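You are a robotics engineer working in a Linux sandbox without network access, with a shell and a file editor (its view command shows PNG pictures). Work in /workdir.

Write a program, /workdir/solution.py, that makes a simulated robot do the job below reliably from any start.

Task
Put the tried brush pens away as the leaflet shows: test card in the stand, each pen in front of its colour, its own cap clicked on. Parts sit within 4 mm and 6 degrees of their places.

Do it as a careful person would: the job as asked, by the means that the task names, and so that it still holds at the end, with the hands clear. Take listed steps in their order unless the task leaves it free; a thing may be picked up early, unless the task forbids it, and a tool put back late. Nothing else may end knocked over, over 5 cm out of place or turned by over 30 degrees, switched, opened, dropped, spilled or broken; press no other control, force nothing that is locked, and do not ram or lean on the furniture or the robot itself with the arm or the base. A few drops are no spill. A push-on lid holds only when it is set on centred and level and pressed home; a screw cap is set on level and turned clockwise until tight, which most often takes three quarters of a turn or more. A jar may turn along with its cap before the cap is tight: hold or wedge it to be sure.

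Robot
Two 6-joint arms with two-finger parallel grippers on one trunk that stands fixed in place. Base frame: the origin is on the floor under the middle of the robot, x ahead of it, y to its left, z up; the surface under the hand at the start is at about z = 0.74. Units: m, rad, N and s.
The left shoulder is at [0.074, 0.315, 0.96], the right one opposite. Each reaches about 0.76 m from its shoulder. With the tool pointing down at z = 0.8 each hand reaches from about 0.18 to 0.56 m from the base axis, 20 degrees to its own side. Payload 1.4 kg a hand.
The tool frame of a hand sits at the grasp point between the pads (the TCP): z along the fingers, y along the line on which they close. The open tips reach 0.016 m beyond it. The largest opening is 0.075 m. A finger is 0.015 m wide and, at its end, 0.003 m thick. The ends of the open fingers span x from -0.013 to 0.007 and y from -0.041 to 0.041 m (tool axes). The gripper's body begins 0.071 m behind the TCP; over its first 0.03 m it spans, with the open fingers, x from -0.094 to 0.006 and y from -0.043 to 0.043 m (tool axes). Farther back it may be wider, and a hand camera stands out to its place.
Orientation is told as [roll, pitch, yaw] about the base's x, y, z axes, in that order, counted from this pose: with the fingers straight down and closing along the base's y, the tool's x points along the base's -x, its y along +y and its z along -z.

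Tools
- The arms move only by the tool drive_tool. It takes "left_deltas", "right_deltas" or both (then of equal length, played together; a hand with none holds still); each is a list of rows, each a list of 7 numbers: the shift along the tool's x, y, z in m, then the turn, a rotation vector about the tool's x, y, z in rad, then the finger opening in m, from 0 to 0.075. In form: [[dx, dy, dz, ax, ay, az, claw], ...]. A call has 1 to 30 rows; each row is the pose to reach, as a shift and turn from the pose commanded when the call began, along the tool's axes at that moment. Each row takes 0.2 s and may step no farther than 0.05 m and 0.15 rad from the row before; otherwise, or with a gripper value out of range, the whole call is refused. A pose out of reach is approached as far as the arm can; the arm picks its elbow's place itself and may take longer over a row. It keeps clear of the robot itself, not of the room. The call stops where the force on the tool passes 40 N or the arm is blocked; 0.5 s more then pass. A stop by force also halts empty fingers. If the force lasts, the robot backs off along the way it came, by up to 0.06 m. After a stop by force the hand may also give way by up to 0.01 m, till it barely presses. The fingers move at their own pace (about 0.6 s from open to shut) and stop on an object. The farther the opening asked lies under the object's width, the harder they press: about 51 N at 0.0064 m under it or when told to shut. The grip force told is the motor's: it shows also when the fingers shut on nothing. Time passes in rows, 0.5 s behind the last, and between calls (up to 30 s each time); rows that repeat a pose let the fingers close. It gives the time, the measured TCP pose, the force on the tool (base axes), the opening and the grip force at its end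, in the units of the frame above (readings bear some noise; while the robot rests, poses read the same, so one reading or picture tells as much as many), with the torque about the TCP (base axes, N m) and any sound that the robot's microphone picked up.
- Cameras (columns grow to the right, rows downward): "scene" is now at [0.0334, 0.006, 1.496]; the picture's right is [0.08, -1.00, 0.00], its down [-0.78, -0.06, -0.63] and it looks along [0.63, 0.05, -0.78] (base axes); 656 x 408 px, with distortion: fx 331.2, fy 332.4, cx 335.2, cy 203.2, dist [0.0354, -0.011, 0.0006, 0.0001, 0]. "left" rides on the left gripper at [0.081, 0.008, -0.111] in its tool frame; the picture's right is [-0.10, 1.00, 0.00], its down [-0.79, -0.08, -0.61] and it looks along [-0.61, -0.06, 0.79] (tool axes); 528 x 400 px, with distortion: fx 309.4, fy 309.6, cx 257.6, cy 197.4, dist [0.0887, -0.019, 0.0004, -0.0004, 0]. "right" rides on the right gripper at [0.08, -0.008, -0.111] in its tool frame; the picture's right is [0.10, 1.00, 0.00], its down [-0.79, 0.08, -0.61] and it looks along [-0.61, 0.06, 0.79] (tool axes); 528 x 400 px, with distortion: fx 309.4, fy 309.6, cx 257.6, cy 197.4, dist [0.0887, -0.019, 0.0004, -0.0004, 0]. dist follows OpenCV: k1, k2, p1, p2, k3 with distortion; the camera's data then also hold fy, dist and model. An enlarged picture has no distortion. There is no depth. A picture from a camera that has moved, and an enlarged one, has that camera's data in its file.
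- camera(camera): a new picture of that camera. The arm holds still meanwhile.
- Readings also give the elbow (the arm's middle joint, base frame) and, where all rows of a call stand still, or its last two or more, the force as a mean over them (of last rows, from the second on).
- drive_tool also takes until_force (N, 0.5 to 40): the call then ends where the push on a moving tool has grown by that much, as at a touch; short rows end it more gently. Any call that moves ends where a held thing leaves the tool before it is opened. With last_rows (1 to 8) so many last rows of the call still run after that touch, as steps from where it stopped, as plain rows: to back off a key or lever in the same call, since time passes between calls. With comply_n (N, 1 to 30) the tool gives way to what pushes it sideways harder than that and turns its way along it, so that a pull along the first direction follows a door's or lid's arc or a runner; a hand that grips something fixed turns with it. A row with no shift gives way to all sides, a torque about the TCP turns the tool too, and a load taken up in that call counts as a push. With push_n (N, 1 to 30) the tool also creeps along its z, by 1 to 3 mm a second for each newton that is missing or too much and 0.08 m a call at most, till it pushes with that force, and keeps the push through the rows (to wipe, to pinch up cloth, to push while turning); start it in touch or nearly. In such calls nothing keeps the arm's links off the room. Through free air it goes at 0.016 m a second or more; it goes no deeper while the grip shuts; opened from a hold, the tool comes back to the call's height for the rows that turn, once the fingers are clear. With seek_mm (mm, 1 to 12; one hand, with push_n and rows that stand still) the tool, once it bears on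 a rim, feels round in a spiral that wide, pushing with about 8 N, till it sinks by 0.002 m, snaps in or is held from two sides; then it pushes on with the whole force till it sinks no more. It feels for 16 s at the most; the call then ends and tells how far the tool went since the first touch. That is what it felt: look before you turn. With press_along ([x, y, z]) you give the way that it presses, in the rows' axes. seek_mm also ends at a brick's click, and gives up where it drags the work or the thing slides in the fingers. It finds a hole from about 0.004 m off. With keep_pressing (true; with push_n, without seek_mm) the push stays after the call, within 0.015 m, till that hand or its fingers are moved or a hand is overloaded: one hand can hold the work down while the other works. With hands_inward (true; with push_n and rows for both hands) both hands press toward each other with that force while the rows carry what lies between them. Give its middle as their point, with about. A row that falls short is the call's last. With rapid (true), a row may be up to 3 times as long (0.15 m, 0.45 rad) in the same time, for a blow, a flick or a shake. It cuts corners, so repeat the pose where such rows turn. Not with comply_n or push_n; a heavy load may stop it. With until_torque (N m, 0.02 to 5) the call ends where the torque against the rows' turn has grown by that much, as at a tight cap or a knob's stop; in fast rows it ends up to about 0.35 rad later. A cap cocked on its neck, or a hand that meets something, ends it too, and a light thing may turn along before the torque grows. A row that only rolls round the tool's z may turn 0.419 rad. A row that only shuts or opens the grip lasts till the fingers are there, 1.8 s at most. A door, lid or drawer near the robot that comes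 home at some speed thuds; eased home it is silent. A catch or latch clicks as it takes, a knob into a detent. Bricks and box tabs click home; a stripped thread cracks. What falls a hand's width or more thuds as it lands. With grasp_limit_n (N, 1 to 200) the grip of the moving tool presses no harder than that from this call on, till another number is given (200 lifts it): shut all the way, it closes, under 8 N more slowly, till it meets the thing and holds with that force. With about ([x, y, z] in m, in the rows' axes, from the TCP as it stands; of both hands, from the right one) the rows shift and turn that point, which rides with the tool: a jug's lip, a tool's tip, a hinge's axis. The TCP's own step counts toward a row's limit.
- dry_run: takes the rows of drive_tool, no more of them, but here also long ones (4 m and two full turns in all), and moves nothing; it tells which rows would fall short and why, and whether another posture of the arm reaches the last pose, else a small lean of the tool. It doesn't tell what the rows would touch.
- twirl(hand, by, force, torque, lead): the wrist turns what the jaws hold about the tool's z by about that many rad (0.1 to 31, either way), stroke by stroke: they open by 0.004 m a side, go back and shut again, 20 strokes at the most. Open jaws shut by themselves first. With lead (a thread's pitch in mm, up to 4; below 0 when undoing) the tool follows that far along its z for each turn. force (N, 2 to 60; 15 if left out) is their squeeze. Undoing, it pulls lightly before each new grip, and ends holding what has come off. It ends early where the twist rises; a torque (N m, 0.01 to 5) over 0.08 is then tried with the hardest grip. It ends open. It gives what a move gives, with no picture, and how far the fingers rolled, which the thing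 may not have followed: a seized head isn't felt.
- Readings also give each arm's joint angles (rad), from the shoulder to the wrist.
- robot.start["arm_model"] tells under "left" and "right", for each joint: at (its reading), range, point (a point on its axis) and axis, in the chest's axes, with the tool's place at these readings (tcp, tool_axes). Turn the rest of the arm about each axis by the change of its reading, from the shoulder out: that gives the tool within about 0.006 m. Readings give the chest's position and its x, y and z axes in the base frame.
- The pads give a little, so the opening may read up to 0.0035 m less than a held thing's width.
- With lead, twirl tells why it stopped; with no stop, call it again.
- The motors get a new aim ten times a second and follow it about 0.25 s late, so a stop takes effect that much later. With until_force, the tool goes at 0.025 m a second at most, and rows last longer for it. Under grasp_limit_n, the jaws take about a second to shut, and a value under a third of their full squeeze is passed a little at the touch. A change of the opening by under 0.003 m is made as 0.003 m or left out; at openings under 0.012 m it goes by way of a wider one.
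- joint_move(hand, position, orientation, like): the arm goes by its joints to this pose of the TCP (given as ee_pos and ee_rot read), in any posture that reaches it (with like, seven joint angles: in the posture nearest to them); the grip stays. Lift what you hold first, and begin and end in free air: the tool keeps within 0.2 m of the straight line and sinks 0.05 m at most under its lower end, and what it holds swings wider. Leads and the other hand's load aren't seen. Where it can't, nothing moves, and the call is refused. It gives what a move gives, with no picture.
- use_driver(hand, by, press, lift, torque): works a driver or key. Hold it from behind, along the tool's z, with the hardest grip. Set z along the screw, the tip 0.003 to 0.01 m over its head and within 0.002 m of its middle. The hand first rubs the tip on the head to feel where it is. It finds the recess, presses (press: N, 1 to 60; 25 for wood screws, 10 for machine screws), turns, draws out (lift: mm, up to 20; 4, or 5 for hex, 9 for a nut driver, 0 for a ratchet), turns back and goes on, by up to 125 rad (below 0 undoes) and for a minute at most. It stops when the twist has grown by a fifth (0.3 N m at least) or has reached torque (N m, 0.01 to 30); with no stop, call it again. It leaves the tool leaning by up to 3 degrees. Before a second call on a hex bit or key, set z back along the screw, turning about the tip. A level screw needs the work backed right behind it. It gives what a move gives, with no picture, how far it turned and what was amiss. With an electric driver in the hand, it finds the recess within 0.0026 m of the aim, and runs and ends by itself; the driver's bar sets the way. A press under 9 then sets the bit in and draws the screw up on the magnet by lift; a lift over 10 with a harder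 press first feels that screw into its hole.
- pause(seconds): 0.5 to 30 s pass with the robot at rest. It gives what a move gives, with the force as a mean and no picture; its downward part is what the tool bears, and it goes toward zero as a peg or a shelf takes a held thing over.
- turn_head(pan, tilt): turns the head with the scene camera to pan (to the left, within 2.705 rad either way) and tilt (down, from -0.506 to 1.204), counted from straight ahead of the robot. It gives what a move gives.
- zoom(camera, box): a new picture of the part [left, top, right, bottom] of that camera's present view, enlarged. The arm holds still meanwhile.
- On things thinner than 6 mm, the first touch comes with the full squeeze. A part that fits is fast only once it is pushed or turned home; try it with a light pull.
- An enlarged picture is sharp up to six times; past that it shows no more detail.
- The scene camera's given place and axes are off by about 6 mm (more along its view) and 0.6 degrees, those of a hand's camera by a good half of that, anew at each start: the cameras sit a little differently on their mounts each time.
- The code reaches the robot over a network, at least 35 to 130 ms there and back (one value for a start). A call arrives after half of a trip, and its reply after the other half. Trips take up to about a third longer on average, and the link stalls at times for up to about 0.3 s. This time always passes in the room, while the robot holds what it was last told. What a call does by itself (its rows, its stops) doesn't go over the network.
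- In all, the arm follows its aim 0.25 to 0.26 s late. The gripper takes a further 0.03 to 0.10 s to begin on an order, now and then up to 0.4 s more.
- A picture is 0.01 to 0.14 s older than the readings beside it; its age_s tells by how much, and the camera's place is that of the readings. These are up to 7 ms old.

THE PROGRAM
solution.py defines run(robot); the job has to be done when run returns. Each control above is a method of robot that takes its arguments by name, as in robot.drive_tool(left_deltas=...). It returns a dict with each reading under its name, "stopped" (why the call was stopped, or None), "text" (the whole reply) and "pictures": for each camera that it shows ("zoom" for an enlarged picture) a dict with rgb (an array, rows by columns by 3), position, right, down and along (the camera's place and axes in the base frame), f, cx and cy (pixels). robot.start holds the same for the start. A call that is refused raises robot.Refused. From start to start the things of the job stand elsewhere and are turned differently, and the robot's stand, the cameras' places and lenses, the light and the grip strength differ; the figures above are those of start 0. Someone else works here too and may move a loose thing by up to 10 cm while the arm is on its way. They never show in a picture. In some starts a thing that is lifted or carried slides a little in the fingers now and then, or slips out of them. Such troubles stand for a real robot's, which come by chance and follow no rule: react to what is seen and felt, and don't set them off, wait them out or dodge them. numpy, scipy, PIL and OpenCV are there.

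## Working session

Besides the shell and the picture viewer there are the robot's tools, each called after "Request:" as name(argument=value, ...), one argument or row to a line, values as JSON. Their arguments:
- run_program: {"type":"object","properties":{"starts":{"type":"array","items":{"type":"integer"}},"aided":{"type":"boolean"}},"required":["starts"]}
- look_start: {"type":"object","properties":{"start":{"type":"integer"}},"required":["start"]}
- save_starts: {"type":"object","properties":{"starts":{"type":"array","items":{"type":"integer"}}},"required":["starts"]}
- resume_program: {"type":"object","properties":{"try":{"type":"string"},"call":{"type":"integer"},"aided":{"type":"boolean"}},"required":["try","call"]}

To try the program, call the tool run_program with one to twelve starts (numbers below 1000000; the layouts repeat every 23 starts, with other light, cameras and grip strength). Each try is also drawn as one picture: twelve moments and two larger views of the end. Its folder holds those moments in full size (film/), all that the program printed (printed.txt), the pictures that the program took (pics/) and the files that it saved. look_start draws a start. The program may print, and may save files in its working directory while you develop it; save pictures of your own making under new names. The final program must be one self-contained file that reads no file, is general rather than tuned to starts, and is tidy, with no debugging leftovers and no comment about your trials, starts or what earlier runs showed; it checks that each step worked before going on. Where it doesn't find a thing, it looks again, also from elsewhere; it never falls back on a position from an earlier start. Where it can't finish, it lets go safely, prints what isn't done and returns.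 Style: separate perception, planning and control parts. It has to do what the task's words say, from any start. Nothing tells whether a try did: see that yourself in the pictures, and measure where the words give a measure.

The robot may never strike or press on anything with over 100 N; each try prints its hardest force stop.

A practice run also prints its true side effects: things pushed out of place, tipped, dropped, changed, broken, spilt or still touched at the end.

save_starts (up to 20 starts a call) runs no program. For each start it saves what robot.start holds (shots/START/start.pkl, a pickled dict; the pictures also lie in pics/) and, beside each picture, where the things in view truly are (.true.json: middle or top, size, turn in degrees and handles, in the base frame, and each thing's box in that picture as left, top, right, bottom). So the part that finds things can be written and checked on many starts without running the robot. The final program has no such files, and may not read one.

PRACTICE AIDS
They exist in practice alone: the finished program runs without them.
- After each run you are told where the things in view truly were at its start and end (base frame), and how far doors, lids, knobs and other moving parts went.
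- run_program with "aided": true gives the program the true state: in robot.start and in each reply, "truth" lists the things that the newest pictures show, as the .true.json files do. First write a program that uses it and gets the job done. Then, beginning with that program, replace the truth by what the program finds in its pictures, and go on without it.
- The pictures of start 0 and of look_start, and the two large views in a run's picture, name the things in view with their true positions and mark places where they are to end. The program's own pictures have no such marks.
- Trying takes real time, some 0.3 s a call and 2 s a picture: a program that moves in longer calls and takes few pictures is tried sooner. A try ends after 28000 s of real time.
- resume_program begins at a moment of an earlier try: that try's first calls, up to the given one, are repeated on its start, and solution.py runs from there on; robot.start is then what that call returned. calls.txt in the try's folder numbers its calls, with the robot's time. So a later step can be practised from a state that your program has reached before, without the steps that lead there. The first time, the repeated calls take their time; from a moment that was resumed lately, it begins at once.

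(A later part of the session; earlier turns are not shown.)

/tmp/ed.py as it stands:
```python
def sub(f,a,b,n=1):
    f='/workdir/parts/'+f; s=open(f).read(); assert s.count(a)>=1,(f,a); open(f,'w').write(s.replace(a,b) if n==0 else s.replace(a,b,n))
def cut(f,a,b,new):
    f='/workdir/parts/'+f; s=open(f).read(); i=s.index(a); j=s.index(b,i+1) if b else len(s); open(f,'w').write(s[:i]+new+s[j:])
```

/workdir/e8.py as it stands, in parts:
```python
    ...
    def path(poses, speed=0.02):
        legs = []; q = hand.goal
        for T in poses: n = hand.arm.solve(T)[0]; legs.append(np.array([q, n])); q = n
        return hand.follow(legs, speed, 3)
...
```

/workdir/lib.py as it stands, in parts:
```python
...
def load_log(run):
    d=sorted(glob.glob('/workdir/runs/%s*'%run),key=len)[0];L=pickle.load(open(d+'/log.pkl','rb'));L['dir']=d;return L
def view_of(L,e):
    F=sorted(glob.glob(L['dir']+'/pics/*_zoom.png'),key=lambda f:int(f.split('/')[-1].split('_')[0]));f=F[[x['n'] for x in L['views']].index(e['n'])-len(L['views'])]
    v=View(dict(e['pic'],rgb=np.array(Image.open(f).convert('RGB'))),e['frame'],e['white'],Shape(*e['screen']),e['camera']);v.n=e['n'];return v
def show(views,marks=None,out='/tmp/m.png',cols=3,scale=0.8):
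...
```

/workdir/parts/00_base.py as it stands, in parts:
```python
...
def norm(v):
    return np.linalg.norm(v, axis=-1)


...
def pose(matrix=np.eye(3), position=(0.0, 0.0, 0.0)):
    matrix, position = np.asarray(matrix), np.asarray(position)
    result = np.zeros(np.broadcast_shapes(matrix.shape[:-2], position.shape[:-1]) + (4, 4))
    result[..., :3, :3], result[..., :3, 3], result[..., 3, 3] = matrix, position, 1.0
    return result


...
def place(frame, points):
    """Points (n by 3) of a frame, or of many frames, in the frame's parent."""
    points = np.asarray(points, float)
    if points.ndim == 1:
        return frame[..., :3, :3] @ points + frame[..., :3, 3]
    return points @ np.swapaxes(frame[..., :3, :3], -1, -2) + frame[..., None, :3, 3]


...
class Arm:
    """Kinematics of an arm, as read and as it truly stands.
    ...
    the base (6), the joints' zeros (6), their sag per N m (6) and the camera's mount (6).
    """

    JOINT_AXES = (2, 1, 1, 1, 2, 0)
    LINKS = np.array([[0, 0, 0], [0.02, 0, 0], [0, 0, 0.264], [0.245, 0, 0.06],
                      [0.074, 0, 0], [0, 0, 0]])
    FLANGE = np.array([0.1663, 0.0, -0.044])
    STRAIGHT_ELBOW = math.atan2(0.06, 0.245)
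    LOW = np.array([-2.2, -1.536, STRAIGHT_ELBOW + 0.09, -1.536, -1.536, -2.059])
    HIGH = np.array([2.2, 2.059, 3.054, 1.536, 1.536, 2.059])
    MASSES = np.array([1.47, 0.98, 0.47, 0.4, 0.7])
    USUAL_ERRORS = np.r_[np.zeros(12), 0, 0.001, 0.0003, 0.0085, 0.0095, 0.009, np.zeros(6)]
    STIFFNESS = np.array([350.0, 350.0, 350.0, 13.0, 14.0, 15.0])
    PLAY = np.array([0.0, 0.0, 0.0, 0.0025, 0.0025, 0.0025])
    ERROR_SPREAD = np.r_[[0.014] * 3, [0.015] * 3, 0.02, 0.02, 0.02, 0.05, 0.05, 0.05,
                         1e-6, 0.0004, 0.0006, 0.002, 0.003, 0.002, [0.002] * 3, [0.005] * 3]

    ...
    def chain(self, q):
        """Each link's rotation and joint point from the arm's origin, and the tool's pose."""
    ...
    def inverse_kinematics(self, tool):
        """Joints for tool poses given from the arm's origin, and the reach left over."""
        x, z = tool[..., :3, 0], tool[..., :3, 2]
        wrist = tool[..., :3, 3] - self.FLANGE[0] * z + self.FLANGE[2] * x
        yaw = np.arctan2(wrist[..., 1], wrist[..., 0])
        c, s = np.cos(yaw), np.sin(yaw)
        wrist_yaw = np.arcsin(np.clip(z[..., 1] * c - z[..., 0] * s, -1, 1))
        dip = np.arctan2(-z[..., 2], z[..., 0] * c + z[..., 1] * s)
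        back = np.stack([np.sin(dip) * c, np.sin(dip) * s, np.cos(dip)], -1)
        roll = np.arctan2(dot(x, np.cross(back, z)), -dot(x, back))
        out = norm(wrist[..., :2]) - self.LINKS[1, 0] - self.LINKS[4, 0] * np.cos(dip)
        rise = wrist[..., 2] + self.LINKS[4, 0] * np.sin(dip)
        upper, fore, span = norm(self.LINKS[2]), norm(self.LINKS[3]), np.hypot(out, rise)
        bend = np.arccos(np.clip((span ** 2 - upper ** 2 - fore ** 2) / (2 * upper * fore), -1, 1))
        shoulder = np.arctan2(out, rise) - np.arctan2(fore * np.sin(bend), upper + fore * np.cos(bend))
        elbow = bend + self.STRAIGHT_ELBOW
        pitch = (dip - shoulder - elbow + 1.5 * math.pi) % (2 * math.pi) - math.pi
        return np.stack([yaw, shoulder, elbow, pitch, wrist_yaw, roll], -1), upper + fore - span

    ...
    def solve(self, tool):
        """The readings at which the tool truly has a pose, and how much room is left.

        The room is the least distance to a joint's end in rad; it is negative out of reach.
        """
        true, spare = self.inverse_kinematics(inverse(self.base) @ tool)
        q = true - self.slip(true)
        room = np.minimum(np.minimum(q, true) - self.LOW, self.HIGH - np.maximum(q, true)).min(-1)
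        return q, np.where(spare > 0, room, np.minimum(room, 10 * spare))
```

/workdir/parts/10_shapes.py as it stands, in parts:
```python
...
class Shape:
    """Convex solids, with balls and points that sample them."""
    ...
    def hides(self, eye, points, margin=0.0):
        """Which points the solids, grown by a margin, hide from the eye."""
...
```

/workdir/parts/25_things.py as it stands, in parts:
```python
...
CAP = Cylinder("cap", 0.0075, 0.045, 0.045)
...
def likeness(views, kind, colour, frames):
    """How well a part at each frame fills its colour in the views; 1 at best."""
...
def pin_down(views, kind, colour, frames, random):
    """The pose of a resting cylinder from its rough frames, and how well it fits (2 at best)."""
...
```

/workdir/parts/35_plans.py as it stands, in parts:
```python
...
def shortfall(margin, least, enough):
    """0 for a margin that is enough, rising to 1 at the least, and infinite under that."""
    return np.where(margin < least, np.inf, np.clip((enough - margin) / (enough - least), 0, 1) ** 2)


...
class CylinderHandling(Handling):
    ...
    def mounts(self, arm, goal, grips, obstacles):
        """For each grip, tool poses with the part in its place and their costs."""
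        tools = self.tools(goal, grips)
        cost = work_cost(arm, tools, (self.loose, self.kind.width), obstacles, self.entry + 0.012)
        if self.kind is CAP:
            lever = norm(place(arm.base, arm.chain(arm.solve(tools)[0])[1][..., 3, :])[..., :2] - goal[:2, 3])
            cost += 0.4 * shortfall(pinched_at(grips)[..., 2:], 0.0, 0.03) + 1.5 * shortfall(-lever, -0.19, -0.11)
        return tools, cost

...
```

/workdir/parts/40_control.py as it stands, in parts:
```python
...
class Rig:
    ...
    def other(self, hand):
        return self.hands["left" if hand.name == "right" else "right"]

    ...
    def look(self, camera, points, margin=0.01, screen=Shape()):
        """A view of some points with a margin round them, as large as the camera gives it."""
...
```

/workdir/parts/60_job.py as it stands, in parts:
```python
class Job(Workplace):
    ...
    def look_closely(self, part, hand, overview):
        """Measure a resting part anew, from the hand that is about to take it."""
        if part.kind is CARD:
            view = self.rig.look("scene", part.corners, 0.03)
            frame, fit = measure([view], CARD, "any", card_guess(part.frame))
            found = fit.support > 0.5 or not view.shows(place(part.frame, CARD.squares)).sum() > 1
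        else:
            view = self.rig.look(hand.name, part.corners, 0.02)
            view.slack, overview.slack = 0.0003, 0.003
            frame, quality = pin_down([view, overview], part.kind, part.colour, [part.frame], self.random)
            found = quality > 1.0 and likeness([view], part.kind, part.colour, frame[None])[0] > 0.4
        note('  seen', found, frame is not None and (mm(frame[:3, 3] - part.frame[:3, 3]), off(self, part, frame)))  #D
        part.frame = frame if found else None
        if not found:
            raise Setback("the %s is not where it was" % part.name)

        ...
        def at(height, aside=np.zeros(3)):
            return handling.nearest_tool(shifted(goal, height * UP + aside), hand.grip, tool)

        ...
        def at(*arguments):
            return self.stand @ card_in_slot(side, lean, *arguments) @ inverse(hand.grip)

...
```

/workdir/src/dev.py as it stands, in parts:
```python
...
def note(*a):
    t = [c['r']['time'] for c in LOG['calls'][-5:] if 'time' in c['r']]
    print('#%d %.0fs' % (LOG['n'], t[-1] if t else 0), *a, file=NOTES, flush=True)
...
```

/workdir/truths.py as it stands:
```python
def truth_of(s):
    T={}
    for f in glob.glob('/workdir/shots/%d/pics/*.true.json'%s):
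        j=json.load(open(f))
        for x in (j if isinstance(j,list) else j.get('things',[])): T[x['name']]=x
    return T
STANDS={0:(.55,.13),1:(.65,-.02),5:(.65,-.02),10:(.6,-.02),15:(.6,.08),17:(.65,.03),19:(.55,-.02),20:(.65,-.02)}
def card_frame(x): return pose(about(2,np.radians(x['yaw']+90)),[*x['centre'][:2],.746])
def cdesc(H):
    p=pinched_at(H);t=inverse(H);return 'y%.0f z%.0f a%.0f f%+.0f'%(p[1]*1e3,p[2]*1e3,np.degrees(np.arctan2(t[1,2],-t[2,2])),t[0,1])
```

View /tmp/m.png

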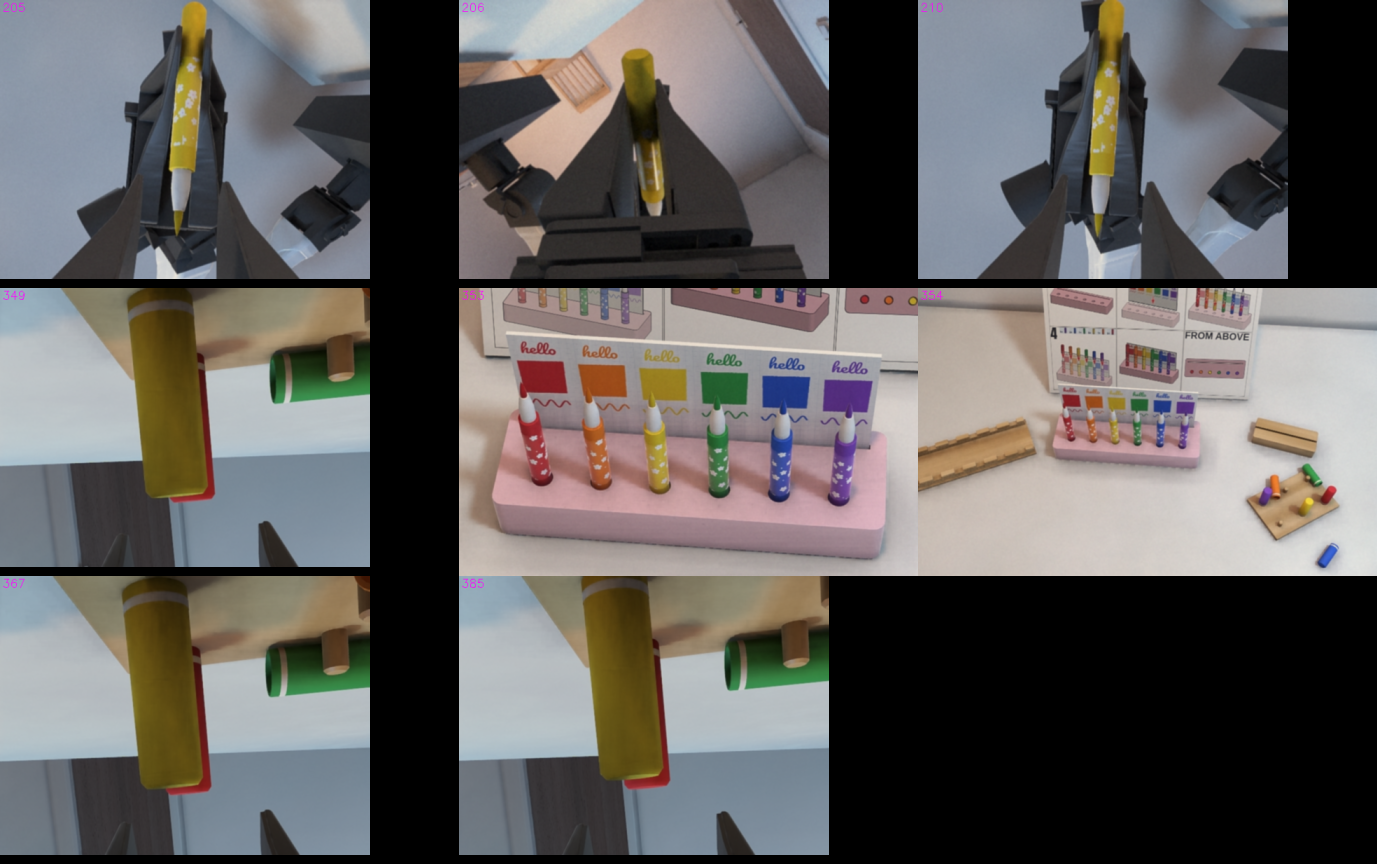

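```bash
cd /workdir && cat > t21.py <<'EOF'
import sys,glob,pickle,numpy as np
for d in sorted(sum([glob.glob('/workdir/runs/%s_*'%r) for r in sys.argv[1:]],[])):
    try: L=pickle.load(open(d+'/log.pkl','rb'))
    except Exception: continue
    last={}; held={}
    for e in L['views']:
        for h,(n,g) in e['loads'].items(): held[n]=e['n']
        for x in e['truth'] or []:
            n=x['name']; c=np.array(x.get('centre',x.get('top',[0,0,0])))
            short='card' if 'test card' in n else n.replace(' brush pen',' pen').replace(' pen cap',' cap')
            if n in last and np.linalg.norm(c-last[n][1])>0.008 and held.get(short,-99)<last[n][0]-1:
                print(d[-12:],n,last[n][0],'->',e['n'],((c-last[n][1])*1e3).round())
            last[n]=(e['n'],c)
EOF
OMP_NUM_THREADS=1 python3 t21.py 021 020 019 018 | head -50; ls runs | tail -22 | tr '\n' ' '
```

```text
s/018_start0 orange pen cap 534 -> 540 [-5.  7.  0.]
s/018_start0 orange pen cap 650 -> 657 [-5.  9.  0.]
/018_start13 wooden card rest 93 -> 101 [-10.  -3.   0.]
/018_start21 yellow brush pen 351 -> 353 [-14. -44.   0.]
/018_start21 green brush pen 351 -> 353 [-16. -45.   0.]
/018_start21 blue brush pen 351 -> 353 [-14. -45.   0.]
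/018_start21 purple brush pen 351 -> 353 [-15. -45.   0.]
/018_start21 notched pen rest 351 -> 353 [-15. -46.   0.]
/018_start21 yellow brush pen 353 -> 356 [10. 67.  0.]
/018_start21 green brush pen 353 -> 356 [ 7. 69.  0.]
/018_start21 blue brush pen 353 -> 356 [11. 68.  0.]
/018_start21 purple brush pen 353 -> 356 [ 19. 109.   0.]
/018_start21 notched pen rest 353 -> 356 [ 9. 68.  0.]
/018_start21 yellow brush pen 365 -> 367 [ 27. -96.   0.]
/018_start21 green brush pen 365 -> 367 [ 22. -96.   0.]
/018_start21 blue brush pen 365 -> 367 [ 31. -98.   0.]
/018_start21 purple brush pen 365 -> 367 [ 26. -98.   0.]
/018_start21 notched pen rest 365 -> 367 [ 29. -98.   0.]
/018_start21 yellow brush pen 367 -> 370 [ 1. 59.  0.]
/018_start21 green brush pen 367 -> 370 [19. 54.  0.]
/018_start21 blue brush pen 367 -> 370 [-6. 61.  0.]
/018_start21 purple brush pen 367 -> 370 [13. 59.  2.]
/018_start21 notched pen rest 367 -> 370 [ 4. 61.  0.]
/018_start21 yellow brush pen 379 -> 381 [ 13. -30.   0.]
/018_start21 green brush pen 379 -> 381 [ 26. -34.   0.]
/018_start21 blue brush pen 379 -> 381 [ 15. -29.   0.]
/018_start21 purple brush pen 379 -> 381 [ 24. -33.   0.]
/018_start21 notched pen rest 379 -> 381 [ 21. -31.   0.]
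/018_start21 yellow brush pen 399 -> 402 [ 0. 22.  0.]
/018_start21 green brush pen 399 -> 402 [-9. 29.  0.]
/018_start21 blue brush pen 399 -> 402 [ 4. 21.  0.]
/018_start21 purple brush pen 399 -> 402 [ 1. 22.  0.]
/018_start21 notched pen rest 399 -> 402 [ 3. 22.  0.]
/018_start21 yellow brush pen 411 -> 413 [  4. -15.  -1.]
/018_start21 green brush pen 411 -> 413 [ 27. -28.   0.]
/018_start21 blue brush pen 411 -> 413 [  8. -19.   0.]
/018_start21 purple brush pen 411 -> 413 [ 23. -27.   0.]
/018_start21 notched pen rest 411 -> 413 [ 16. -21.   0.]
/018_start21 yellow brush pen 413 -> 416 [ 5. 31.  0.]
/018_start21 green brush pen 413 -> 416 [-10.  39.  -1.]
/018_start21 blue brush pen 413 -> 416 [ 1. 30.  0.]
/018_start21 purple brush pen 413 -> 416 [ 9. 26.  0.]
/018_start21 notched pen rest 413 -> 416 [ 5. 30.  0.]
s/018_start7 blue brush pen 233 -> 235 [ 18. -14.   0.]
021_start231 blue pen cap 415 -> 420 [-48.  35.  -8.]
021_start235 wooden card rest 82 -> 89 [-27. -10.   0.]
021_start235 blue pen cap 1257 -> 1264 [0. 8. 0.]
021_start235 wooden peg board 1311 -> 1317 [ 3. -9.  0.]
021_start248 wooden card rest 71 -> 77 [-9.  1.  0.]
021_start249 wooden card rest 74 -> 82 [-15.  -6.   0.]
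016_start0 016_start14 017_start10 017_start11 017_start22 017_start5 018_start0 018_start10 018_start13 018_start21 018_start5 018_start7 019_start0 020_start0 021_start230 021_start231 021_start235 021_start237 021_start248 021_start249 021_start250 021_start251 
```

```bash
cd /workdir && awk -F'[# ]' '$2>=405 && $2<=480' runs/021_start231/notes.txt | cut -c1-130; tail -5 runs/021_start231/printed.txt | cut -c1-300; ls runs/021_start231
```

```text
#408 830s stand False
#409 830s state 409
#413 840s   seen True (array([-1.2, -2. , -0.3]), 'err[-1 -1  1] tilt 0.2/0')
#415 842s   seen True (array([ 1.4,  0.9, -0.1]), 'err[1 0 1] tilt 0.3/0')
#415 842s pick red cap left 0.20 phi-135 s35 0.033 dip 45
#417 848s   close_in left miss [-0.8  0.1 -0.7]
#421 852s   grip phi-135 s36 -> phi-134 s35 1 0.87 err[0 0 3] tilt 0.9/0
#421 852s mount left 0.12 phi-134 s35
#426 864s   sight l1.4:37/39 s2.9:13/15 r1.6:29/31 1 [-0.5  0.4 -0.4 -0.3 -6.5  0.3] err[2 0 0] tilt 0.5/1
#428 870s   down [0.6 0.6 0.5] [-1.7  1.1 -3.2] [-4.1  1.4 -0.6]
#430 874s   press 10 [-0.2 -0.4 12.1] [] ([0.632, 0.084, 0.871], 1)
#431 875s   press 16 [-2.1  0.6 17.3] ['snap'] ([0.632, 0.084, 0.87], 1)
#434 881s   left ([0.632, 0.084, 0.87], 0)
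#434 881s DONE red cap True ([0.632, 0.084, 0.87], 0)
#438 890s stand False
#446 899s seek blue cap 1.91 err[ 0  2 -1] tilt 90.2/90
#446 899s state 446
#449 906s   seen True (array([ 2.1, -1.6,  0.8]), 'err[ 2 -2  2] tilt 0.3/0')
#449 906s pick yellow cap right 0.40 phi-135 s35 0.033 dip 45
#452 914s   close_in right miss [1.8 0.9 1.9]
#456 918s   grip phi-135 s32 -> phi-134 s33 1 0.89 err[ 2 -2  2] tilt 1.3/1
#456 918s mount right 0.42 phi-134 s33
#462 930s   sight r1.8:31/35 s2.9:10/10 l0.7:25/29 1 [ -0.    0.3  -1.2  -0.  -20.7  -0. ] err[ 2 -1  0] tilt 1.6/3
#465 938s   down [2.5 0.5 4.5] [ -8.3  -5.6 -14.3] [0.2 1.1 6.9]
#469 942s   sight r1.8:26/29 s2.9:6/6 l0.7:24/29 1 [ 1.1  0.4  0.6 -0.1 -8.6  0. ] err[2 0 1] tilt 2.2/3
#469 942s SETBACK out of the right hand's reach 
#470 944s mount right 0.51 phi-136 s33
#475 951s   sight r1.4:30/33 s2.9:0/8 l0.8:24/27 1 [ -2.1  -0.1  -0.4   0.5 -20.9  -0.5] err[ 1 -1  0] tilt 1.4/2
#475 951s SETBACK out of the right hand's reach 
#475 951s put down right 1.83 phi-137 s31
#480 964s   grip phi-137 s31 -> phi-135 s33 1 0.85 err[ 4 -1  1] tilt 1.4/1
calls.txt
film
film.png
log.pkl
notes.txt
pics
printed.txt
solution.py
state_135.pkl
state_176.pkl
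state_223.pkl
state_271.pkl
state_317.pkl
state_365.pkl
state_409.pkl
state_446.pkl
state_488.pkl
state_529.pkl
state_616.pkl
state_663.pkl
state_71.pkl
state_717.pkl
state_957.pkl
state_995.pkl
```

```bash
cd /workdir && cat > /tmp/a.py <<'EOF'
import sys; sys.path.insert(0,'/workdir')
from lib import *
L=load_log('021_start231');E=[e for e in L['views'] if 409<=e['n']<=421 or e['n'] in (439,440,441)];V=[view_of(L,e) for e in E]
print([(v.n,v.camera) for v in V])
for e in E:
    print(e['n'],[(x['name'][:6],x['centre'],x['tilt']) for x in e['truth'] if x['name'] in('blue pen cap','red pen cap')])
print([(c['n'],c['r'].get('heard')) for c in L['calls'] if c['r'].get('heard') and 400<c['n']<430])
show(V[:9],scale=0.6)
EOF
OMP_NUM_THREADS=1 python3 /tmp/a.py
```

```text
[(409, 'scene'), (410, 'scene'), (413, 'left'), (415, 'left'), (420, 'scene'), (421, 'left'), (439, 'scene'), (440, 'scene'), (441, 'scene')]
409 [('red pe', [0.42, -0.228, 0.77], 0), ('blue p', [0.409, -0.124, 0.756], 90)]
410 [('red pe', [0.42, -0.228, 0.77], 0), ('blue p', [0.409, -0.124, 0.756], 90)]
413 [('red pe', [0.42, -0.228, 0.77], 0), ('blue p', [0.409, -0.124, 0.756], 90)]
415 [('red pe', [0.42, -0.228, 0.77], 0), ('blue p', [0.409, -0.124, 0.756], 90)]
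420 [('red pe', [0.422, -0.228, 0.812], 0), ('blue p', [0.361, -0.089, 0.748], 90)]
421 [('red pe', [0.422, -0.228, 0.812], 0), ('blue p', [0.361, -0.089, 0.748], 90)]
439 [('red pe', [0.632, 0.084, 0.87], 0), ('blue p', [0.361, -0.089, 0.748], 90)]
440 [('red pe', [0.632, 0.084, 0.87], 0), ('blue p', [0.361, -0.089, 0.748], 90)]
441 [('red pe', [0.632, 0.084, 0.87], 0), ('blue p', [0.361, -0.089, 0.748], 90)]
[]
```

View /tmp/m.png

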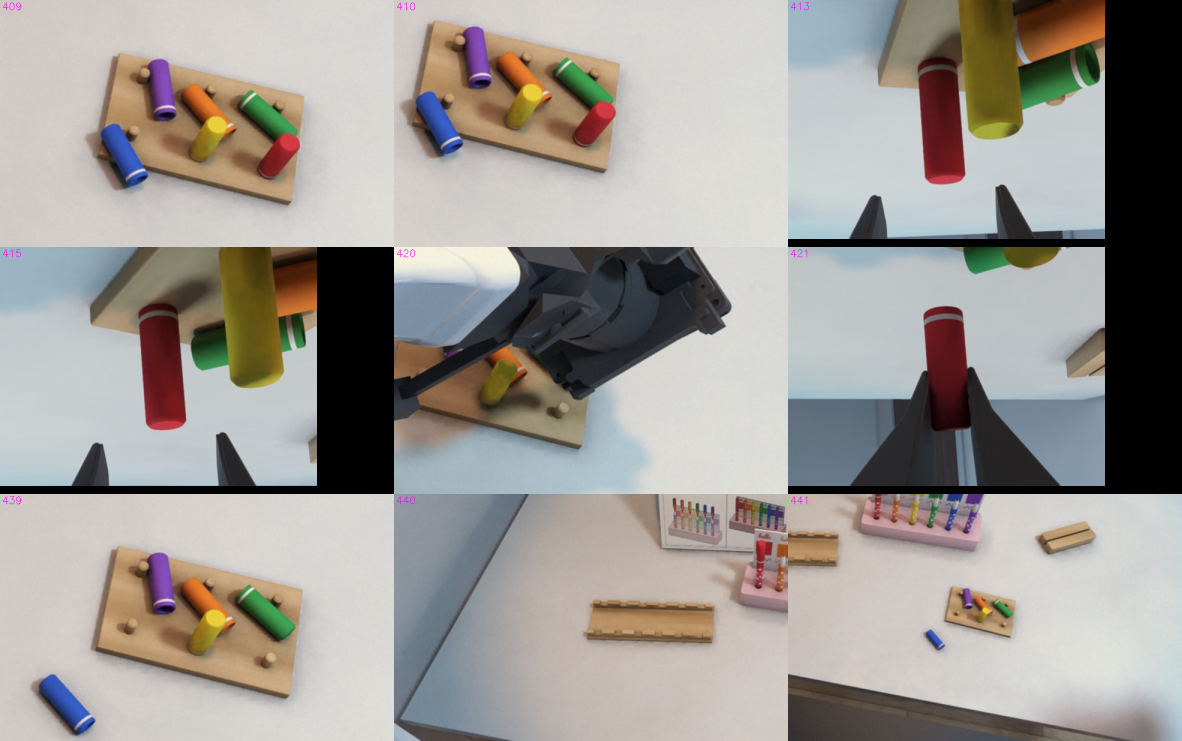

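```bash
cd /workdir && for s in 231 235 250; do echo == $s; awk '/pick card/{f=1} f{print} /DONE card True/{exit}' runs/021_start$s/notes.txt | grep -v "sight\|seen\|close_in\|stand \[ *-*0\. *-*0\. " | cut -c1-110; done; python3 - <<'EOF'
import glob,pickle,numpy as np
for d in sorted(glob.glob('/workdir/runs/021_*')):
    T=pickle.load(open(d+'/log.pkl','rb'))['truth']; c=T['pen test card']; s=T['pink pen stand']
    a=np.radians(s.get('turn',0)); v=np.array(c['centre'])-s['centre']
    print(d[-3:],s.get('turn'),(v*1e3).round(1),c['size'])
EOF
```

```text
== 231
#75 169s pick card right 7.83 y113 z85 a-45.0 f-1 0.075 dip 46
#82 184s   grip y113 z86 a-45.3 f-1 -> y112 z86 a-44.2 f-1 1 1.00 err[1 0 2] tilt 3.5/3
#82 184s hand over right 5.80 y0 z12 a180.0 f+1
#88 203s   grip y112 z86 a-44.2 f-1 -> y110 z86 a-44.0 f-1 1 0.97 err[ 0 -1  4] tilt 111.0/111
#94 214s   grip y2 z11 a-179.8 f+1 -> y1 z11 a-180.0 f+1 1 0.96 err[-1  0  4] tilt 111.2/111
#94 214s hand over left 4.11 y-92 z115 a75.0 f-1
#98 228s   grip y1 z11 a-180.0 f+1 -> y5 z10 a179.7 f+1 1 1.00 err[ 2 -1  2] tilt 83.4/83
#104 238s   grip y-91 z117 a75.4 f-1 -> y-91 z116 a75.6 f-1 1 1.00 err[ 2 -2  2] tilt 82.8/83
#104 238s mount right 3.10 y-91 z116 a75.6 f-1
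#116 270s   depths 18 [  3.9 -12.8] [-5.9  0.5  3.3]
#119 274s   depths 18 [ 3.8 -0.8] [4.8 0.3 0. ]
#122 279s   depths 18 [0.8 3. ] [-4.3  0.6  0.2]
#127 290s   through [0.68, -0.02, 0.813] 2 [ 2.   0.3 -0.8]
#129 294s DONE card True ([0.68, -0.02, 0.813], 2)
== 235
#82 177s pick card right 10.94 y115 z115 a-75.0 f+1 0.075 dip 16
#89 194s   grip y116 z113 a-75.2 f+1 -> y112 z114 a-73.9 f+1 1 0.99 err[ 2 -3  0] tilt 2.8/2
#89 194s hand over right 6.23 y-70 z112 a0.0 f+1
#93 209s   grip y112 z114 a-73.9 f+1 -> y112 z113 a-74.1 f+1 1 0.70 err[3 0 1] tilt 67.3/68
#99 219s   grip y-70 z112 a-0.2 f+1 -> y-70 z112 a-0.2 f+1 1 0.68 err[3 0 1] tilt 66.9/67
#99 219s hand over left 4.51 y0 z12 a-150.0 f-1
#104 236s   grip y-70 z112 a-0.2 f+1 -> y-73 z113 a-0.3 f+1 1 1.00 err[3 1 0] tilt 92.5/92
#110 247s   grip y-1 z13 a-149.9 f-1 -> y-2 z12 a-150.0 f-1 1 1.00 err[1 0 2] tilt 92.6/93
#110 247s hand over right 3.27 y92 z115 a-80.0 f+1
#114 257s   grip y-2 z12 a-150.0 f-1 -> y-3 z10 a-149.8 f-1 1 1.00 err[2 0 2] tilt 88.6/88
#121 270s   grip y91 z115 a-80.1 f+1 -> y92 z115 a-80.4 f+1 1 1.00 err[2 0 0] tilt 88.9/89
#121 270s mount left 2.14 y92 z115 a-80.4 f+1
#129 298s SETBACK the left hand was stopped: stopped in row 29 (left hand): the force on the tool passed its l
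#130 301s mount left 1.77 y93 z116 a-80.7 f+1
#140 320s   depths 12 [ 5.8 -8.1] [-3.2  0.4  3.8]
#143 324s   depths 12 [ 3.7 -0.9] [-4.9  0.1  2.9]
#146 329s   depths 12 [ 5.2 -1. ] [ 3.8 -1.2  3.9]
#146 329s SETBACK out of the left hand's reach 
#147 331s mount left 2.98 y95 z116 a-82.5 f+1
#157 355s   depths 15 [ 4.6 -3.8] [ 3.9 -0.9  1.9]
#160 360s   depths 15 [ 2.9 -1.1] [ 1.4 -0.3  1.9]
#163 365s   depths 15 [4.6 4.1] [-3.3 -1.3  1.3]
#167 374s   through [0.677, -0.016, 0.813] 1 [0.5 0.4 0.1]
#169 377s DONE card True ([0.677, -0.016, 0.813], 1)
== 250
#74 168s pick card right 12.18 y115 z115 a-75.0 f+1 0.075 dip 16
#81 186s   grip y116 z116 a-75.3 f+1 -> y113 z119 a-74.0 f+1 1 0.99 err[ 2 -1  2] tilt 3.4/3
#81 186s hand over right 7.63 y-70 z112 a45.0 f+1
#86 202s   grip y113 z119 a-74.0 f+1 -> y109 z119 a-73.6 f+1 1 1.00 err[1 0 3] tilt 88.9/89
#92 213s   grip y-70 z110 a44.8 f+1 -> y-71 z109 a44.6 f+1 1 1.00 err[-2  0  0] tilt 88.8/89
#92 213s hand over left 5.85 y0 z12 a180.0 f-1
#96 226s   grip y-71 z109 a44.6 f+1 -> y-69 z113 a44.7 f+1 1 1.00 err[0 1 3] tilt 111.0/111
#102 237s   grip y1 z11 a179.6 f-1 -> y1 z11 a179.6 f-1 1 1.00 err[2 1 4] tilt 111.0/111
#102 237s hand over right 4.21 y92 z115 a-85.0 f+1
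#106 253s   grip y1 z11 a179.6 f-1 -> y-2 z11 a-179.8 f-1 1 1.00 err[2 0 1] tilt 90.2/90
#112 264s   grip y91 z116 a-85.4 f+1 -> y91 z116 a-85.5 f+1 1 1.00 err[1 0 0] tilt 90.1/90
#112 264s mount left 2.21 y91 z116 a-85.5 f+1
#121 286s   depths 12 [ -0.7 -17.6] [-5.9  0.2  4.1]
#130 301s   depths 12 [ -0.7 -18.3] [-3.9  0.2  4. ]
#140 318s   depths 12 [  5.8 -11.7] [-6.2  0.4  3. ]
#143 323s   depths 12 [ 5.7 -4. ] [ 2.3 -7.   5.6]
#143 323s SETBACK out of the left hand's reach 
#143 323s mount left 3.18 y79 z122 a-84.5 f+1
#147 330s hand over left 5.53 y0 z12 a180.0 f-1
#153 351s   grip y97 z118 a-86.9 f+1 -> y93 z117 a-87.5 f+1 1 1.00 err[-2  2  1] tilt 88.2/88
#159 362s   grip y-2 z13 a-179.6 f-1 -> y-2 z13 a-179.5 f-1 1 1.00 err[-4  2  0] tilt 88.1/88
#159 362s hand over right 4.20 y92 z115 a-85.0 f+1
#164 379s   grip y-2 z13 a-179.5 f-1 -> y-3 z13 a-179.5 f-1 1 1.00 err[-4  2  1] tilt 90.3/90
#171 392s   grip y91 z116 a-85.3 f+1 -> y91 z116 a-85.3 f+1 1 1.00 err[-4  2  0] tilt 90.5/90
#171 392s mount left 2.19 y91 z116 a-85.3 f+1
#181 417s   depths 12 [  3.1 -14.8] [-5.9 -0.6  4.5]
#184 421s   depths 12 [  1.4 -12.3] [-3.6 -3.1  5.4]
#184 421s SETBACK out of the left hand's reach 
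#185 424s mount left 2.82 y92 z116 a-83.4 f+1
#195 448s   depths 15 [  3.2 -15.6] [-5.1  1.9  2.9]
#198 452s   depths 15 [ 0.1 -8.9] [-4.6 -1.4  3.2]
#200 457s stand [-5.5  2.  26.8]
#205 467s SETBACK the left hand was stopped: stopped in row 26 (left hand): the force on the tool passed its l
#206 469s mount left 1.67 y95 z115 a-82.3 f+1
#218 495s   depths 12 [ 5.7 -9.1] [-4.8  0.2  2. ]
#221 500s   depths 12 [ 5.3 -3.1] [ 4.  -4.2  5.2]
#224 505s   depths 12 [ 5.7 -3.4] [ 2.  -7.2  2.9]
#224 505s SETBACK out of the left hand's reach 
#225 508s mount left 2.90 y91 z119 a-83.5 f+1
#229 515s mount left 1.99 y101 z117 a-83.3 f+1
#239 537s   depths 12 [  6.1 -10.7] [-5.9  1.   3.6]
#242 542s   depths 12 [ 5.6 -1.8] [ 3.5 -3.5  4.4]
#245 547s   depths 12 [5.8 1.2] [ 3.  -4.   3.9]
#249 554s   through [0.672, -0.012, 0.813] 1 [-0.1  0.2  0.1]
#251 558s DONE card True ([0.672, -0.012, 0.813], 2)
230 None [28.  0. 53.] [0.25, 0.003, 0.124]
231 None [30.  0. 53.] [0.25, 0.003, 0.124]
235 None [29.  0. 53.] [0.25, 0.003, 0.124]
237 None [30.  1. 53.] [0.25, 0.003, 0.124]
248 None [29.  0. 53.] [0.25, 0.003, 0.124]
249 None [29.  1. 53.] [0.25, 0.003, 0.124]
250 None [30.  0. 53.] [0.25, 0.003, 0.124]
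251 None [26.  1. 53.] [0.25, 0.003, 0.124]
```

```bash
cd /workdir && cat t16.py; cat world.py | head -70; cat parts/10_shapes.py | sed -n '/^FINGER/,$p' | head -90
```

```text
exec(open('world.py').read())
from multiprocessing import Pool
what=sys.argv[1]
def one(a):
    s,flip=a;j=world(s,flip);out=[];t=time.time()
    for parts in [j.card],j.pens,j.caps:
        for p in j.due(parts):
            w='' if p.frame is None else 'lying' if p.kind is CAP and p.frame[2,2]<.9 else p.kind.name
            if w==what: out.append(dry(j,p))
            else: p.frame,p.placed=j.stand@p.seat,True
    return '%d%s'%(s,'f'*flip)+' |'.join(out)
for k in (PEN,CAP,CARD): HANDLINGS[k].passes
S=[int(x) for x in sys.argv[2:]] or range(23)
with Pool(2) as P:
    for r in P.imap(one,[(s,f) for s in S for f in ((0,1) if what=='lying' else (0,))]): print(r,flush=True)
exec(open('lib.py').read());exec(open('truths.py').read())
import types
def cyl_frame(kind,x,flip=False):
    t=np.radians(x['tilt']);y=np.radians(x['yaw']+90)
    z=np.array([np.sin(t)*np.cos(y),np.sin(t)*np.sin(y),np.cos(t)])
    if flip and x['tilt']==90: z=-z
    return upright_on(z,np.array(x['centre'])-z*kind.length/2)
def world(s,flip=False):
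    T=truth_of(s);j=Job.__new__(Job);j.random=np.random.default_rng(1)
    j.rig=types.SimpleNamespace(hands={n:types.SimpleNamespace(arm=Arm(n),name=n,load=None) for n in HANDS})
    sx,sy=T['pink pen stand']['centre'][:2] if 'pink pen stand' in T else STANDS[s]
    j.stand=pose(position=[sx-.0178,sy,.78]);j.card=Part(CARD,'any');j.card.frame=card_frame(T['pen test card']);j.card.seat=card_in_slot(1,0,SLOT_DEPTH)
    j.pens,j.caps=([Part(k,c) for c in COLOURS] for k in (PEN,CAP));j.parts=[j.card,*j.pens,*j.caps]
    for i,(p,c) in enumerate(zip(j.pens,j.caps)):
        p.frame=cyl_frame(PEN,T[p.colour+' brush pen']) if p.colour+' brush pen' in T else None;c.frame=cyl_frame(CAP,T[c.colour+' pen cap'],flip) if c.colour+' pen cap' in T else None
        p.seat=pose(position=HOLES[i]-HOLE_DEPTH*UP);c.seat=shifted(p.seat,PEN.body*UP)
    j.furniture={'stand':STAND.at(j.stand),'leaflet':LEAFLET.at(pose(position=[sx+.18,sy+.05,0])),'card rest':CARD_REST.at(j.card.frame)}
    for n,k,b in (('pen rest','notched pen rest',PEN_REST),('peg board','wooden peg board',PEG_BOARD)):
        if k in T: j.furniture[n]=b.shape.at(pose(about(2,np.radians(T[k]['yaw']+90)),[*T[k]['centre'][:2],0]))
    return j
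def gdesc(H,part):
    if part.kind is CARD: return cdesc(H)
    return '%.0f/%.0f'%(np.degrees(np.arctan2(H[0,2],H[2,2])),pinched_at(H)[2]*1e3)
def dry(j,part):
    arms={n:h.arm for n,h in j.rig.hands.items()};o='';frame=part.frame;part.frame=None
    pl=j.plan_for(part);name=None;ok=False
    for k in range(7):
        if name is None:
            p=pl.best_pick(frame,{n:np.array([0,0,1.6,1.2,0,0]) for n in HANDS},[])
            if p is None: o+=' NOPICK';break
            name,g=p.hand,p.grip;o+=' %s%s(%.1f)'%(name[0],gdesc(g,part),p.cost)
        for i,(c,st,tg) in enumerate(pl.next_steps(name,g)[:8]):
            if st=='mount': o+=' %sM%.1f'%('!'*i,c);ok=True;break
            if st=='put down': o+=' %sDOWN'%('!'*i);frame=tg@g;name=None;break
            oth=HANDS[name=='left']
            if find_meeting(arms[name],arms[oth],HANDLINGS[part.kind],g,tg,j.middle,ROOM+j.things(),j.random) is not None: name,g=oth,tg;o+=' %s>%s'%('!'*i,gdesc(g,part));break
        else: o+=' STUCK';break
        if ok: break
    part.frame,part.placed=j.stand@part.seat,True
    return o
FINGER_REACH = 0.016


@functools.lru_cache(maxsize=None)
def fingers_of(millimetres):
    tip = np.array([[x, y, FINGER_REACH] for y in (0.0, 0.003) for x in (0.008, -0.012)])
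    root = np.array([[x, y, -0.055] for y in (0.0, 0.030) for x in (0.014, -0.094)])
    solids, points = [], []
    for side in (1.0, -1.0):
        near, far = ((corners + [0, millimetres / 2000, 0]) * [1, side, 1] for corners in (tip, root))
        solids.append(hull(np.vstack([near, far])))
        for share in (0.0, 0.1, 0.22, 0.4, 0.7):
            a, b, c, d = near + share * (far - near)
            points += [a, b, c, d, (c + d) / 2]
    return Shape(solids, np.c_[points, np.zeros(len(points))])


def fingers(opening):
    """The two fingers in the tool frame."""
    return fingers_of(round(opening * 1000))


@functools.lru_cache(maxsize=None)
def gripper_body_of(half_width):
    return (block([-0.094, -half_width, -0.092], [0.014, half_width, -0.055], 0.06)
            + block([0.074, -0.024, -0.138], [0.106, 0.024, -0.106], 0.05)
            + Shape(hull(box_corners([-0.014, -0.014, -0.134], [0.074, 0.014, -0.118])),
                    chain_of_balls([0.0, 0, -0.126], [0.07, 0, -0.126], 0.012, 0.025))
            + Shape(rod([-0.044, 0, -0.092], [-0.044, 0, -0.17], 0.036).solids,
                    chain_of_balls([-0.044, 0, -0.11], [-0.044, 0, -0.17], 0.036, 0.03)))


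def gripper_body(opening):
    """Body, camera and motor in the tool frame."""
    return gripper_body_of(round(max(0.05, opening / 2 + 0.034), 3))


def gripper(opening):
    return fingers(opening) + gripper_body(opening)


# Upper arm, forearm, wrist and its motor: the link, the ends in its frame, and the radius.
LIMBS = ((1, [0, 0, -0.03], [0, 0, 0.3], 0.052), (2, [-0.02, 0, 0.05], [0.275, 0, 0.06], 0.042),
         (3, [-0.02, 0, 0], [0.11, 0, 0], 0.046), (3, [0.074, 0, 0], [0.074, 0, 0.098], 0.039))
LIMB_SHAPES = [(link, rod(start, end, radius)) for link, start, end, radius in LIMBS]
LIMB_BALLS = [(2, chain_of_balls([0.02, 0, 0.05], [0.245, 0, 0.06], 0.042, 0.04)),
              (3, chain_of_balls([0, 0, 0], [0.074, 0, 0], 0.046, 0.08)),
              (3, chain_of_balls([0.074, 0, 0.035], [0.074, 0, 0.065], 0.041, 0.04))]


def link_frames(arm, q):
    matrices, points, _ = arm.chain(q + arm.slip(q))
    return arm.base @ pose(matrices, points)


def arm_shape(arm, q, opening):
    frames = link_frames(arm, q)
    return sum([Shape(shape.at(frames[link]).solids) for link, shape in LIMB_SHAPES], gripper(opening).at(arm.tool(q)))


def link_clearance(arm, q, obstacles):
    """The gap from the forearm and wrist to the obstacles' solids."""
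    frames = link_frames(arm, q)
    points = np.concatenate([place(frames[..., link, :, :], balls[:, :3]) for link, balls in LIMB_BALLS], -2)
    radii = np.concatenate([balls[:, 3] for _, balls in LIMB_BALLS])
    return (obstacles.near(points.reshape(-1, 3), 0.11).distance(points) - radii).min(-1)
```

```bash
cd /workdir && cat > /tmp/e.py <<'EOF'
from ed import *
sub('00_base.py', '''    LOW = np.array([-2.2, -1.536, STRAIGHT_ELBOW + 0.09,''', '''    LEAST_BEND = 0.1
    LOW = np.array([-2.2, -1.536, STRAIGHT_ELBOW + 0.09,''')
sub('00_base.py', '''        """Joints for tool poses given from the arm's origin, and the reach left over."""''',
 '''        """Joints for tool poses given from the arm's origin, and the reach left over.

        Where that is negative, the arm stretches out toward the pose.
        """''')
sub('00_base.py', '''        bend = np.arccos(np.clip((span ** 2 - upper ** 2 - fore ** 2) / (2 * upper * fore), -1, 1))
''', '''        longest = math.sqrt(upper ** 2 + fore ** 2 + 2 * upper * fore * math.cos(self.LEAST_BEND))
        bend = np.arccos(np.maximum((np.minimum(span, longest) ** 2 - upper ** 2 - fore ** 2) / (2 * upper * fore), -1))
''')
sub('00_base.py', 'roll], -1), upper + fore - span', 'roll], -1), longest - span')
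sub('00_base.py', '''np.minimum(room, 10 * spare))''', '''np.minimum(room, 5 * spare))''')
sub('35_plans.py', '''        if self.kind is CAP:
            lever = norm(place(arm.base, arm.chain(arm.solve(tools)[0])[1][..., 3, :])[..., :2] - goal[:2, 3])
''', '''        q = arm.solve(tools)[0]
        cost += 1.5 * shortfall(q[..., 2] - Arm.STRAIGHT_ELBOW, 0.2, 0.55)
        if self.kind is CAP:
            lever = norm(place(arm.base, arm.chain(q)[1][..., 3, :])[..., :2] - goal[:2, 3])
''')
cut('60_job.py', '''            view = self.rig.look(hand.name, part.corners, 0.02)
''', '''        note('  seen\'''', '''            others = sum([other.kind.shape.at(other.frame) for other in self.pens + self.caps
                          if other.frame is not None and other is not part], Shape())
            view = self.rig.look(hand.name, part.corners, 0.02, others)
            if others.hides(view.eye, place(part.frame, [part.kind.middle]), 0.002)[0]:
                return
            view.slack, overview.slack = 0.0003, 0.003
            frame, quality = pin_down([view, overview], part.kind, part.colour, [part.frame], self.random)
            found = quality > 1.0 and likeness([view], part.kind, part.colour, frame[None])[0] > 0.4
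''')
EOF
PYTHONPATH=. python3 /tmp/e.py; grep -n "solve(.*)\[1\]\|room" parts/30_paths.py parts/40_control.py | cut -c1-160; (time OMP_NUM_THREADS=1 python3 t16.py pen 1 3 5 17 20) 2>&1 | cut -c1-260; OMP_NUM_THREADS=1 python3 t16.py cap 1 3 5 17 20 | cut -c1-260;  OMP_NUM_THREADS=1 python3 t16.py card 1 3 5 17 20 | cut -c1-260
```

```text
parts/30_paths.py:69:    vias, room = arm.solve(np.array([shifted(backed(end, back), up * UP) for end in ends
parts/30_paths.py:77:        nodes = np.vstack([vias[room > 0.0], drawn])
parts/30_paths.py:101:    q, room = arm.solve(tools)
parts/30_paths.py:102:    q, tools = q[room > 0.12], tools[room > 0.12]
parts/40_control.py:108:        waypoints, room = self.arm.solve(between(start, tool, shares))
parts/40_control.py:109:        if room[1:].min() < min(room[0], 0.0) - 0.02:
multiprocessing.pool.RemoteTraceback: 
"""
Traceback (most recent call last):
  File "/workdir/t16.py", line 7, in one
    for p in j.due(parts):
             ^^^^^
AttributeError: 'Job' object has no attribute 'due'
"""

The above exception was the direct cause of the following exception:

Traceback (most recent call last):
  File "/workdir/t16.py", line 15, in <module>
    for r in P.imap(one,[(s,f) for s in S for f in ((0,1) if what=='lying' else (0,))]): print(r,flush=True)
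             ~~~~~~^^^^^^^^^^^^^^^^^^^^^^^^^^^^^^^^^^^^^^^^^^^^^^^^^^^^^^^^^^^^^^^^^^^^
AttributeError: 'Job' object has no attribute 'due'

real	0m3.212s
user	0m2.177s
sys	0m0.213smultiprocessing.pool.RemoteTraceback: 
"""
Traceback (most recent call last):
  File "/workdir/t16.py", line 7, in one
    for p in j.due(parts):
             ^^^^^
AttributeError: 'Job' object has no attribute 'due'
"""

The above exception was the direct cause of the following exception:

Traceback (most recent call last):
  File "/workdir/t16.py", line 15, in <module>
    for r in P.imap(one,[(s,f) for s in S for f in ((0,1) if what=='lying' else (0,))]): print(r,flush=True)
             ~~~~~~^^^^^^^^^^^^^^^^^^^^^^^^^^^^^^^^^^^^^^^^^^^^^^^^^^^^^^^^^^^^^^^^^^^^
AttributeError: 'Job' object has no attribute 'due'
multiprocessing.pool.RemoteTraceback: 
"""
Traceback (most recent call last):
  File "/workdir/t16.py", line 7, in one
    for p in j.due(parts):
             ^^^^^
AttributeError: 'Job' object has no attribute 'due'
"""

The above exception was the direct cause of the following exception:

Traceback (most recent call last):
  File "/workdir/t16.py", line 15, in <module>
    for r in P.imap(one,[(s,f) for s in S for f in ((0,1) if what=='lying' else (0,))]): print(r,flush=True)
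             ~~~~~~^^^^^^^^^^^^^^^^^^^^^^^^^^^^^^^^^^^^^^^^^^^^^^^^^^^^^^^^^^^^^^^^^^^^
AttributeError: 'Job' object has no attribute 'due'
```

```bash
cd /workdir && sed -i 's/for p in j.due(parts):/for p in sorted(parts,key=lambda part:(part.frame is None or part.frame[2,2]<0.9,-part.seat[1,3])):/' t16.py && export OMP_NUM_THREADS=1; for k in pen cap card; do python3 t16.py $k 1 3 5 17 20 2>&1 | tail -5 | cut -c1-260; done
```

```text
1 l-45/45(1.5) >-120/82 M0.0 | l-45/45(1.5) >-120/82 M0.0 | l-45/45(1.5) >-135/82 M0.0 | l-45/45(1.5) >-135/82 M0.0 | l-45/45(1.5) >-135/82 M0.0 | l-45/45(1.5) >-135/82 M0.0
3 l-45/45(1.5) >-105/82 M0.0 | l-45/45(1.5) >-120/82 M0.0 | l-45/45(1.5) >-120/82 M0.0 | l-45/45(1.5) >-135/82 M0.0 | l-45/45(1.5) >-135/82 M0.0 | l-45/45(1.5) >-135/82 M0.0
5 l-45/45(1.5) >-120/82 M0.0 | l-45/45(1.5) >-120/82 M0.0 | l-45/45(1.5) >-135/82 M0.0 | l-45/45(1.5) >-135/82 M0.0 | l-45/45(1.5) >-135/82 M0.0 | l-45/45(1.5) >-135/82 M0.0
17 l-45/45(1.5) >-105/82 M0.0 | l-45/45(1.5) >-120/82 M0.0 | l-45/45(1.5) >-120/82 M0.0 | l-45/45(1.5) >-135/82 M0.0 | l-45/45(1.5) >-135/82 M0.0 | l-45/45(1.5) >-135/82 M0.0
20 l-45/45(1.5) >-120/82 M0.0 | l-45/45(1.5) >-120/82 M0.0 | l-45/45(1.5) >-135/82 M0.0 | l-45/45(1.5) >-135/82 M0.0 | l-45/45(1.5) >-135/82 M0.0 | l-45/45(1.5) >-135/82 M0.0
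1 l-135/41(0.5) M0.1 | r-135/35(0.6) M0.4
3 l-135/35(0.4) M0.1 | l-135/41(0.5) M0.2 | l-135/41(0.5) M0.2 | r-135/35(0.4) M0.2 | r-135/35(0.4) M0.1
5 l-135/41(0.6) M0.2 | r-135/29(0.6) M0.3 | r-135/41(0.4) M0.2
17 l-120/41(0.9) M0.3 | l-135/41(0.5) M0.2 | l-135/41(0.6) M0.2 | r-135/35(0.4) M0.2 | r-135/35(0.3) M0.1
20 l-120/41(1.0) M0.4 | l-135/35(0.8) M0.2 | r-135/35(0.6) M0.4 | r-135/41(0.4) M0.2 | r-135/41(0.3) M0.1
1 ry113 z85 a-45 f-1(7.8) >y0 z12 a180 f+1 >y-92 z115 a70 f-1 M3.1
3 ry115 z115 a-70 f+1(7.0) >y-113 z12 a165 f-1 >y-92 z115 a85 f-1 M2.0
5 ry115 z115 a-70 f+1(11.4) >y70 z112 a30 f-1 >y0 z12 a180 f-1 >y92 z115 a-85 f+1 M2.3
17 ry115 z115 a-70 f+1(7.4) >y-113 z12 a165 f-1 >y-92 z115 a85 f-1 M2.0
20 ry115 z115 a-75 f+1(10.9) >y70 z112 a30 f-1 >y0 z12 a180 f-1 >y92 z115 a-85 f+1 M2.3
```

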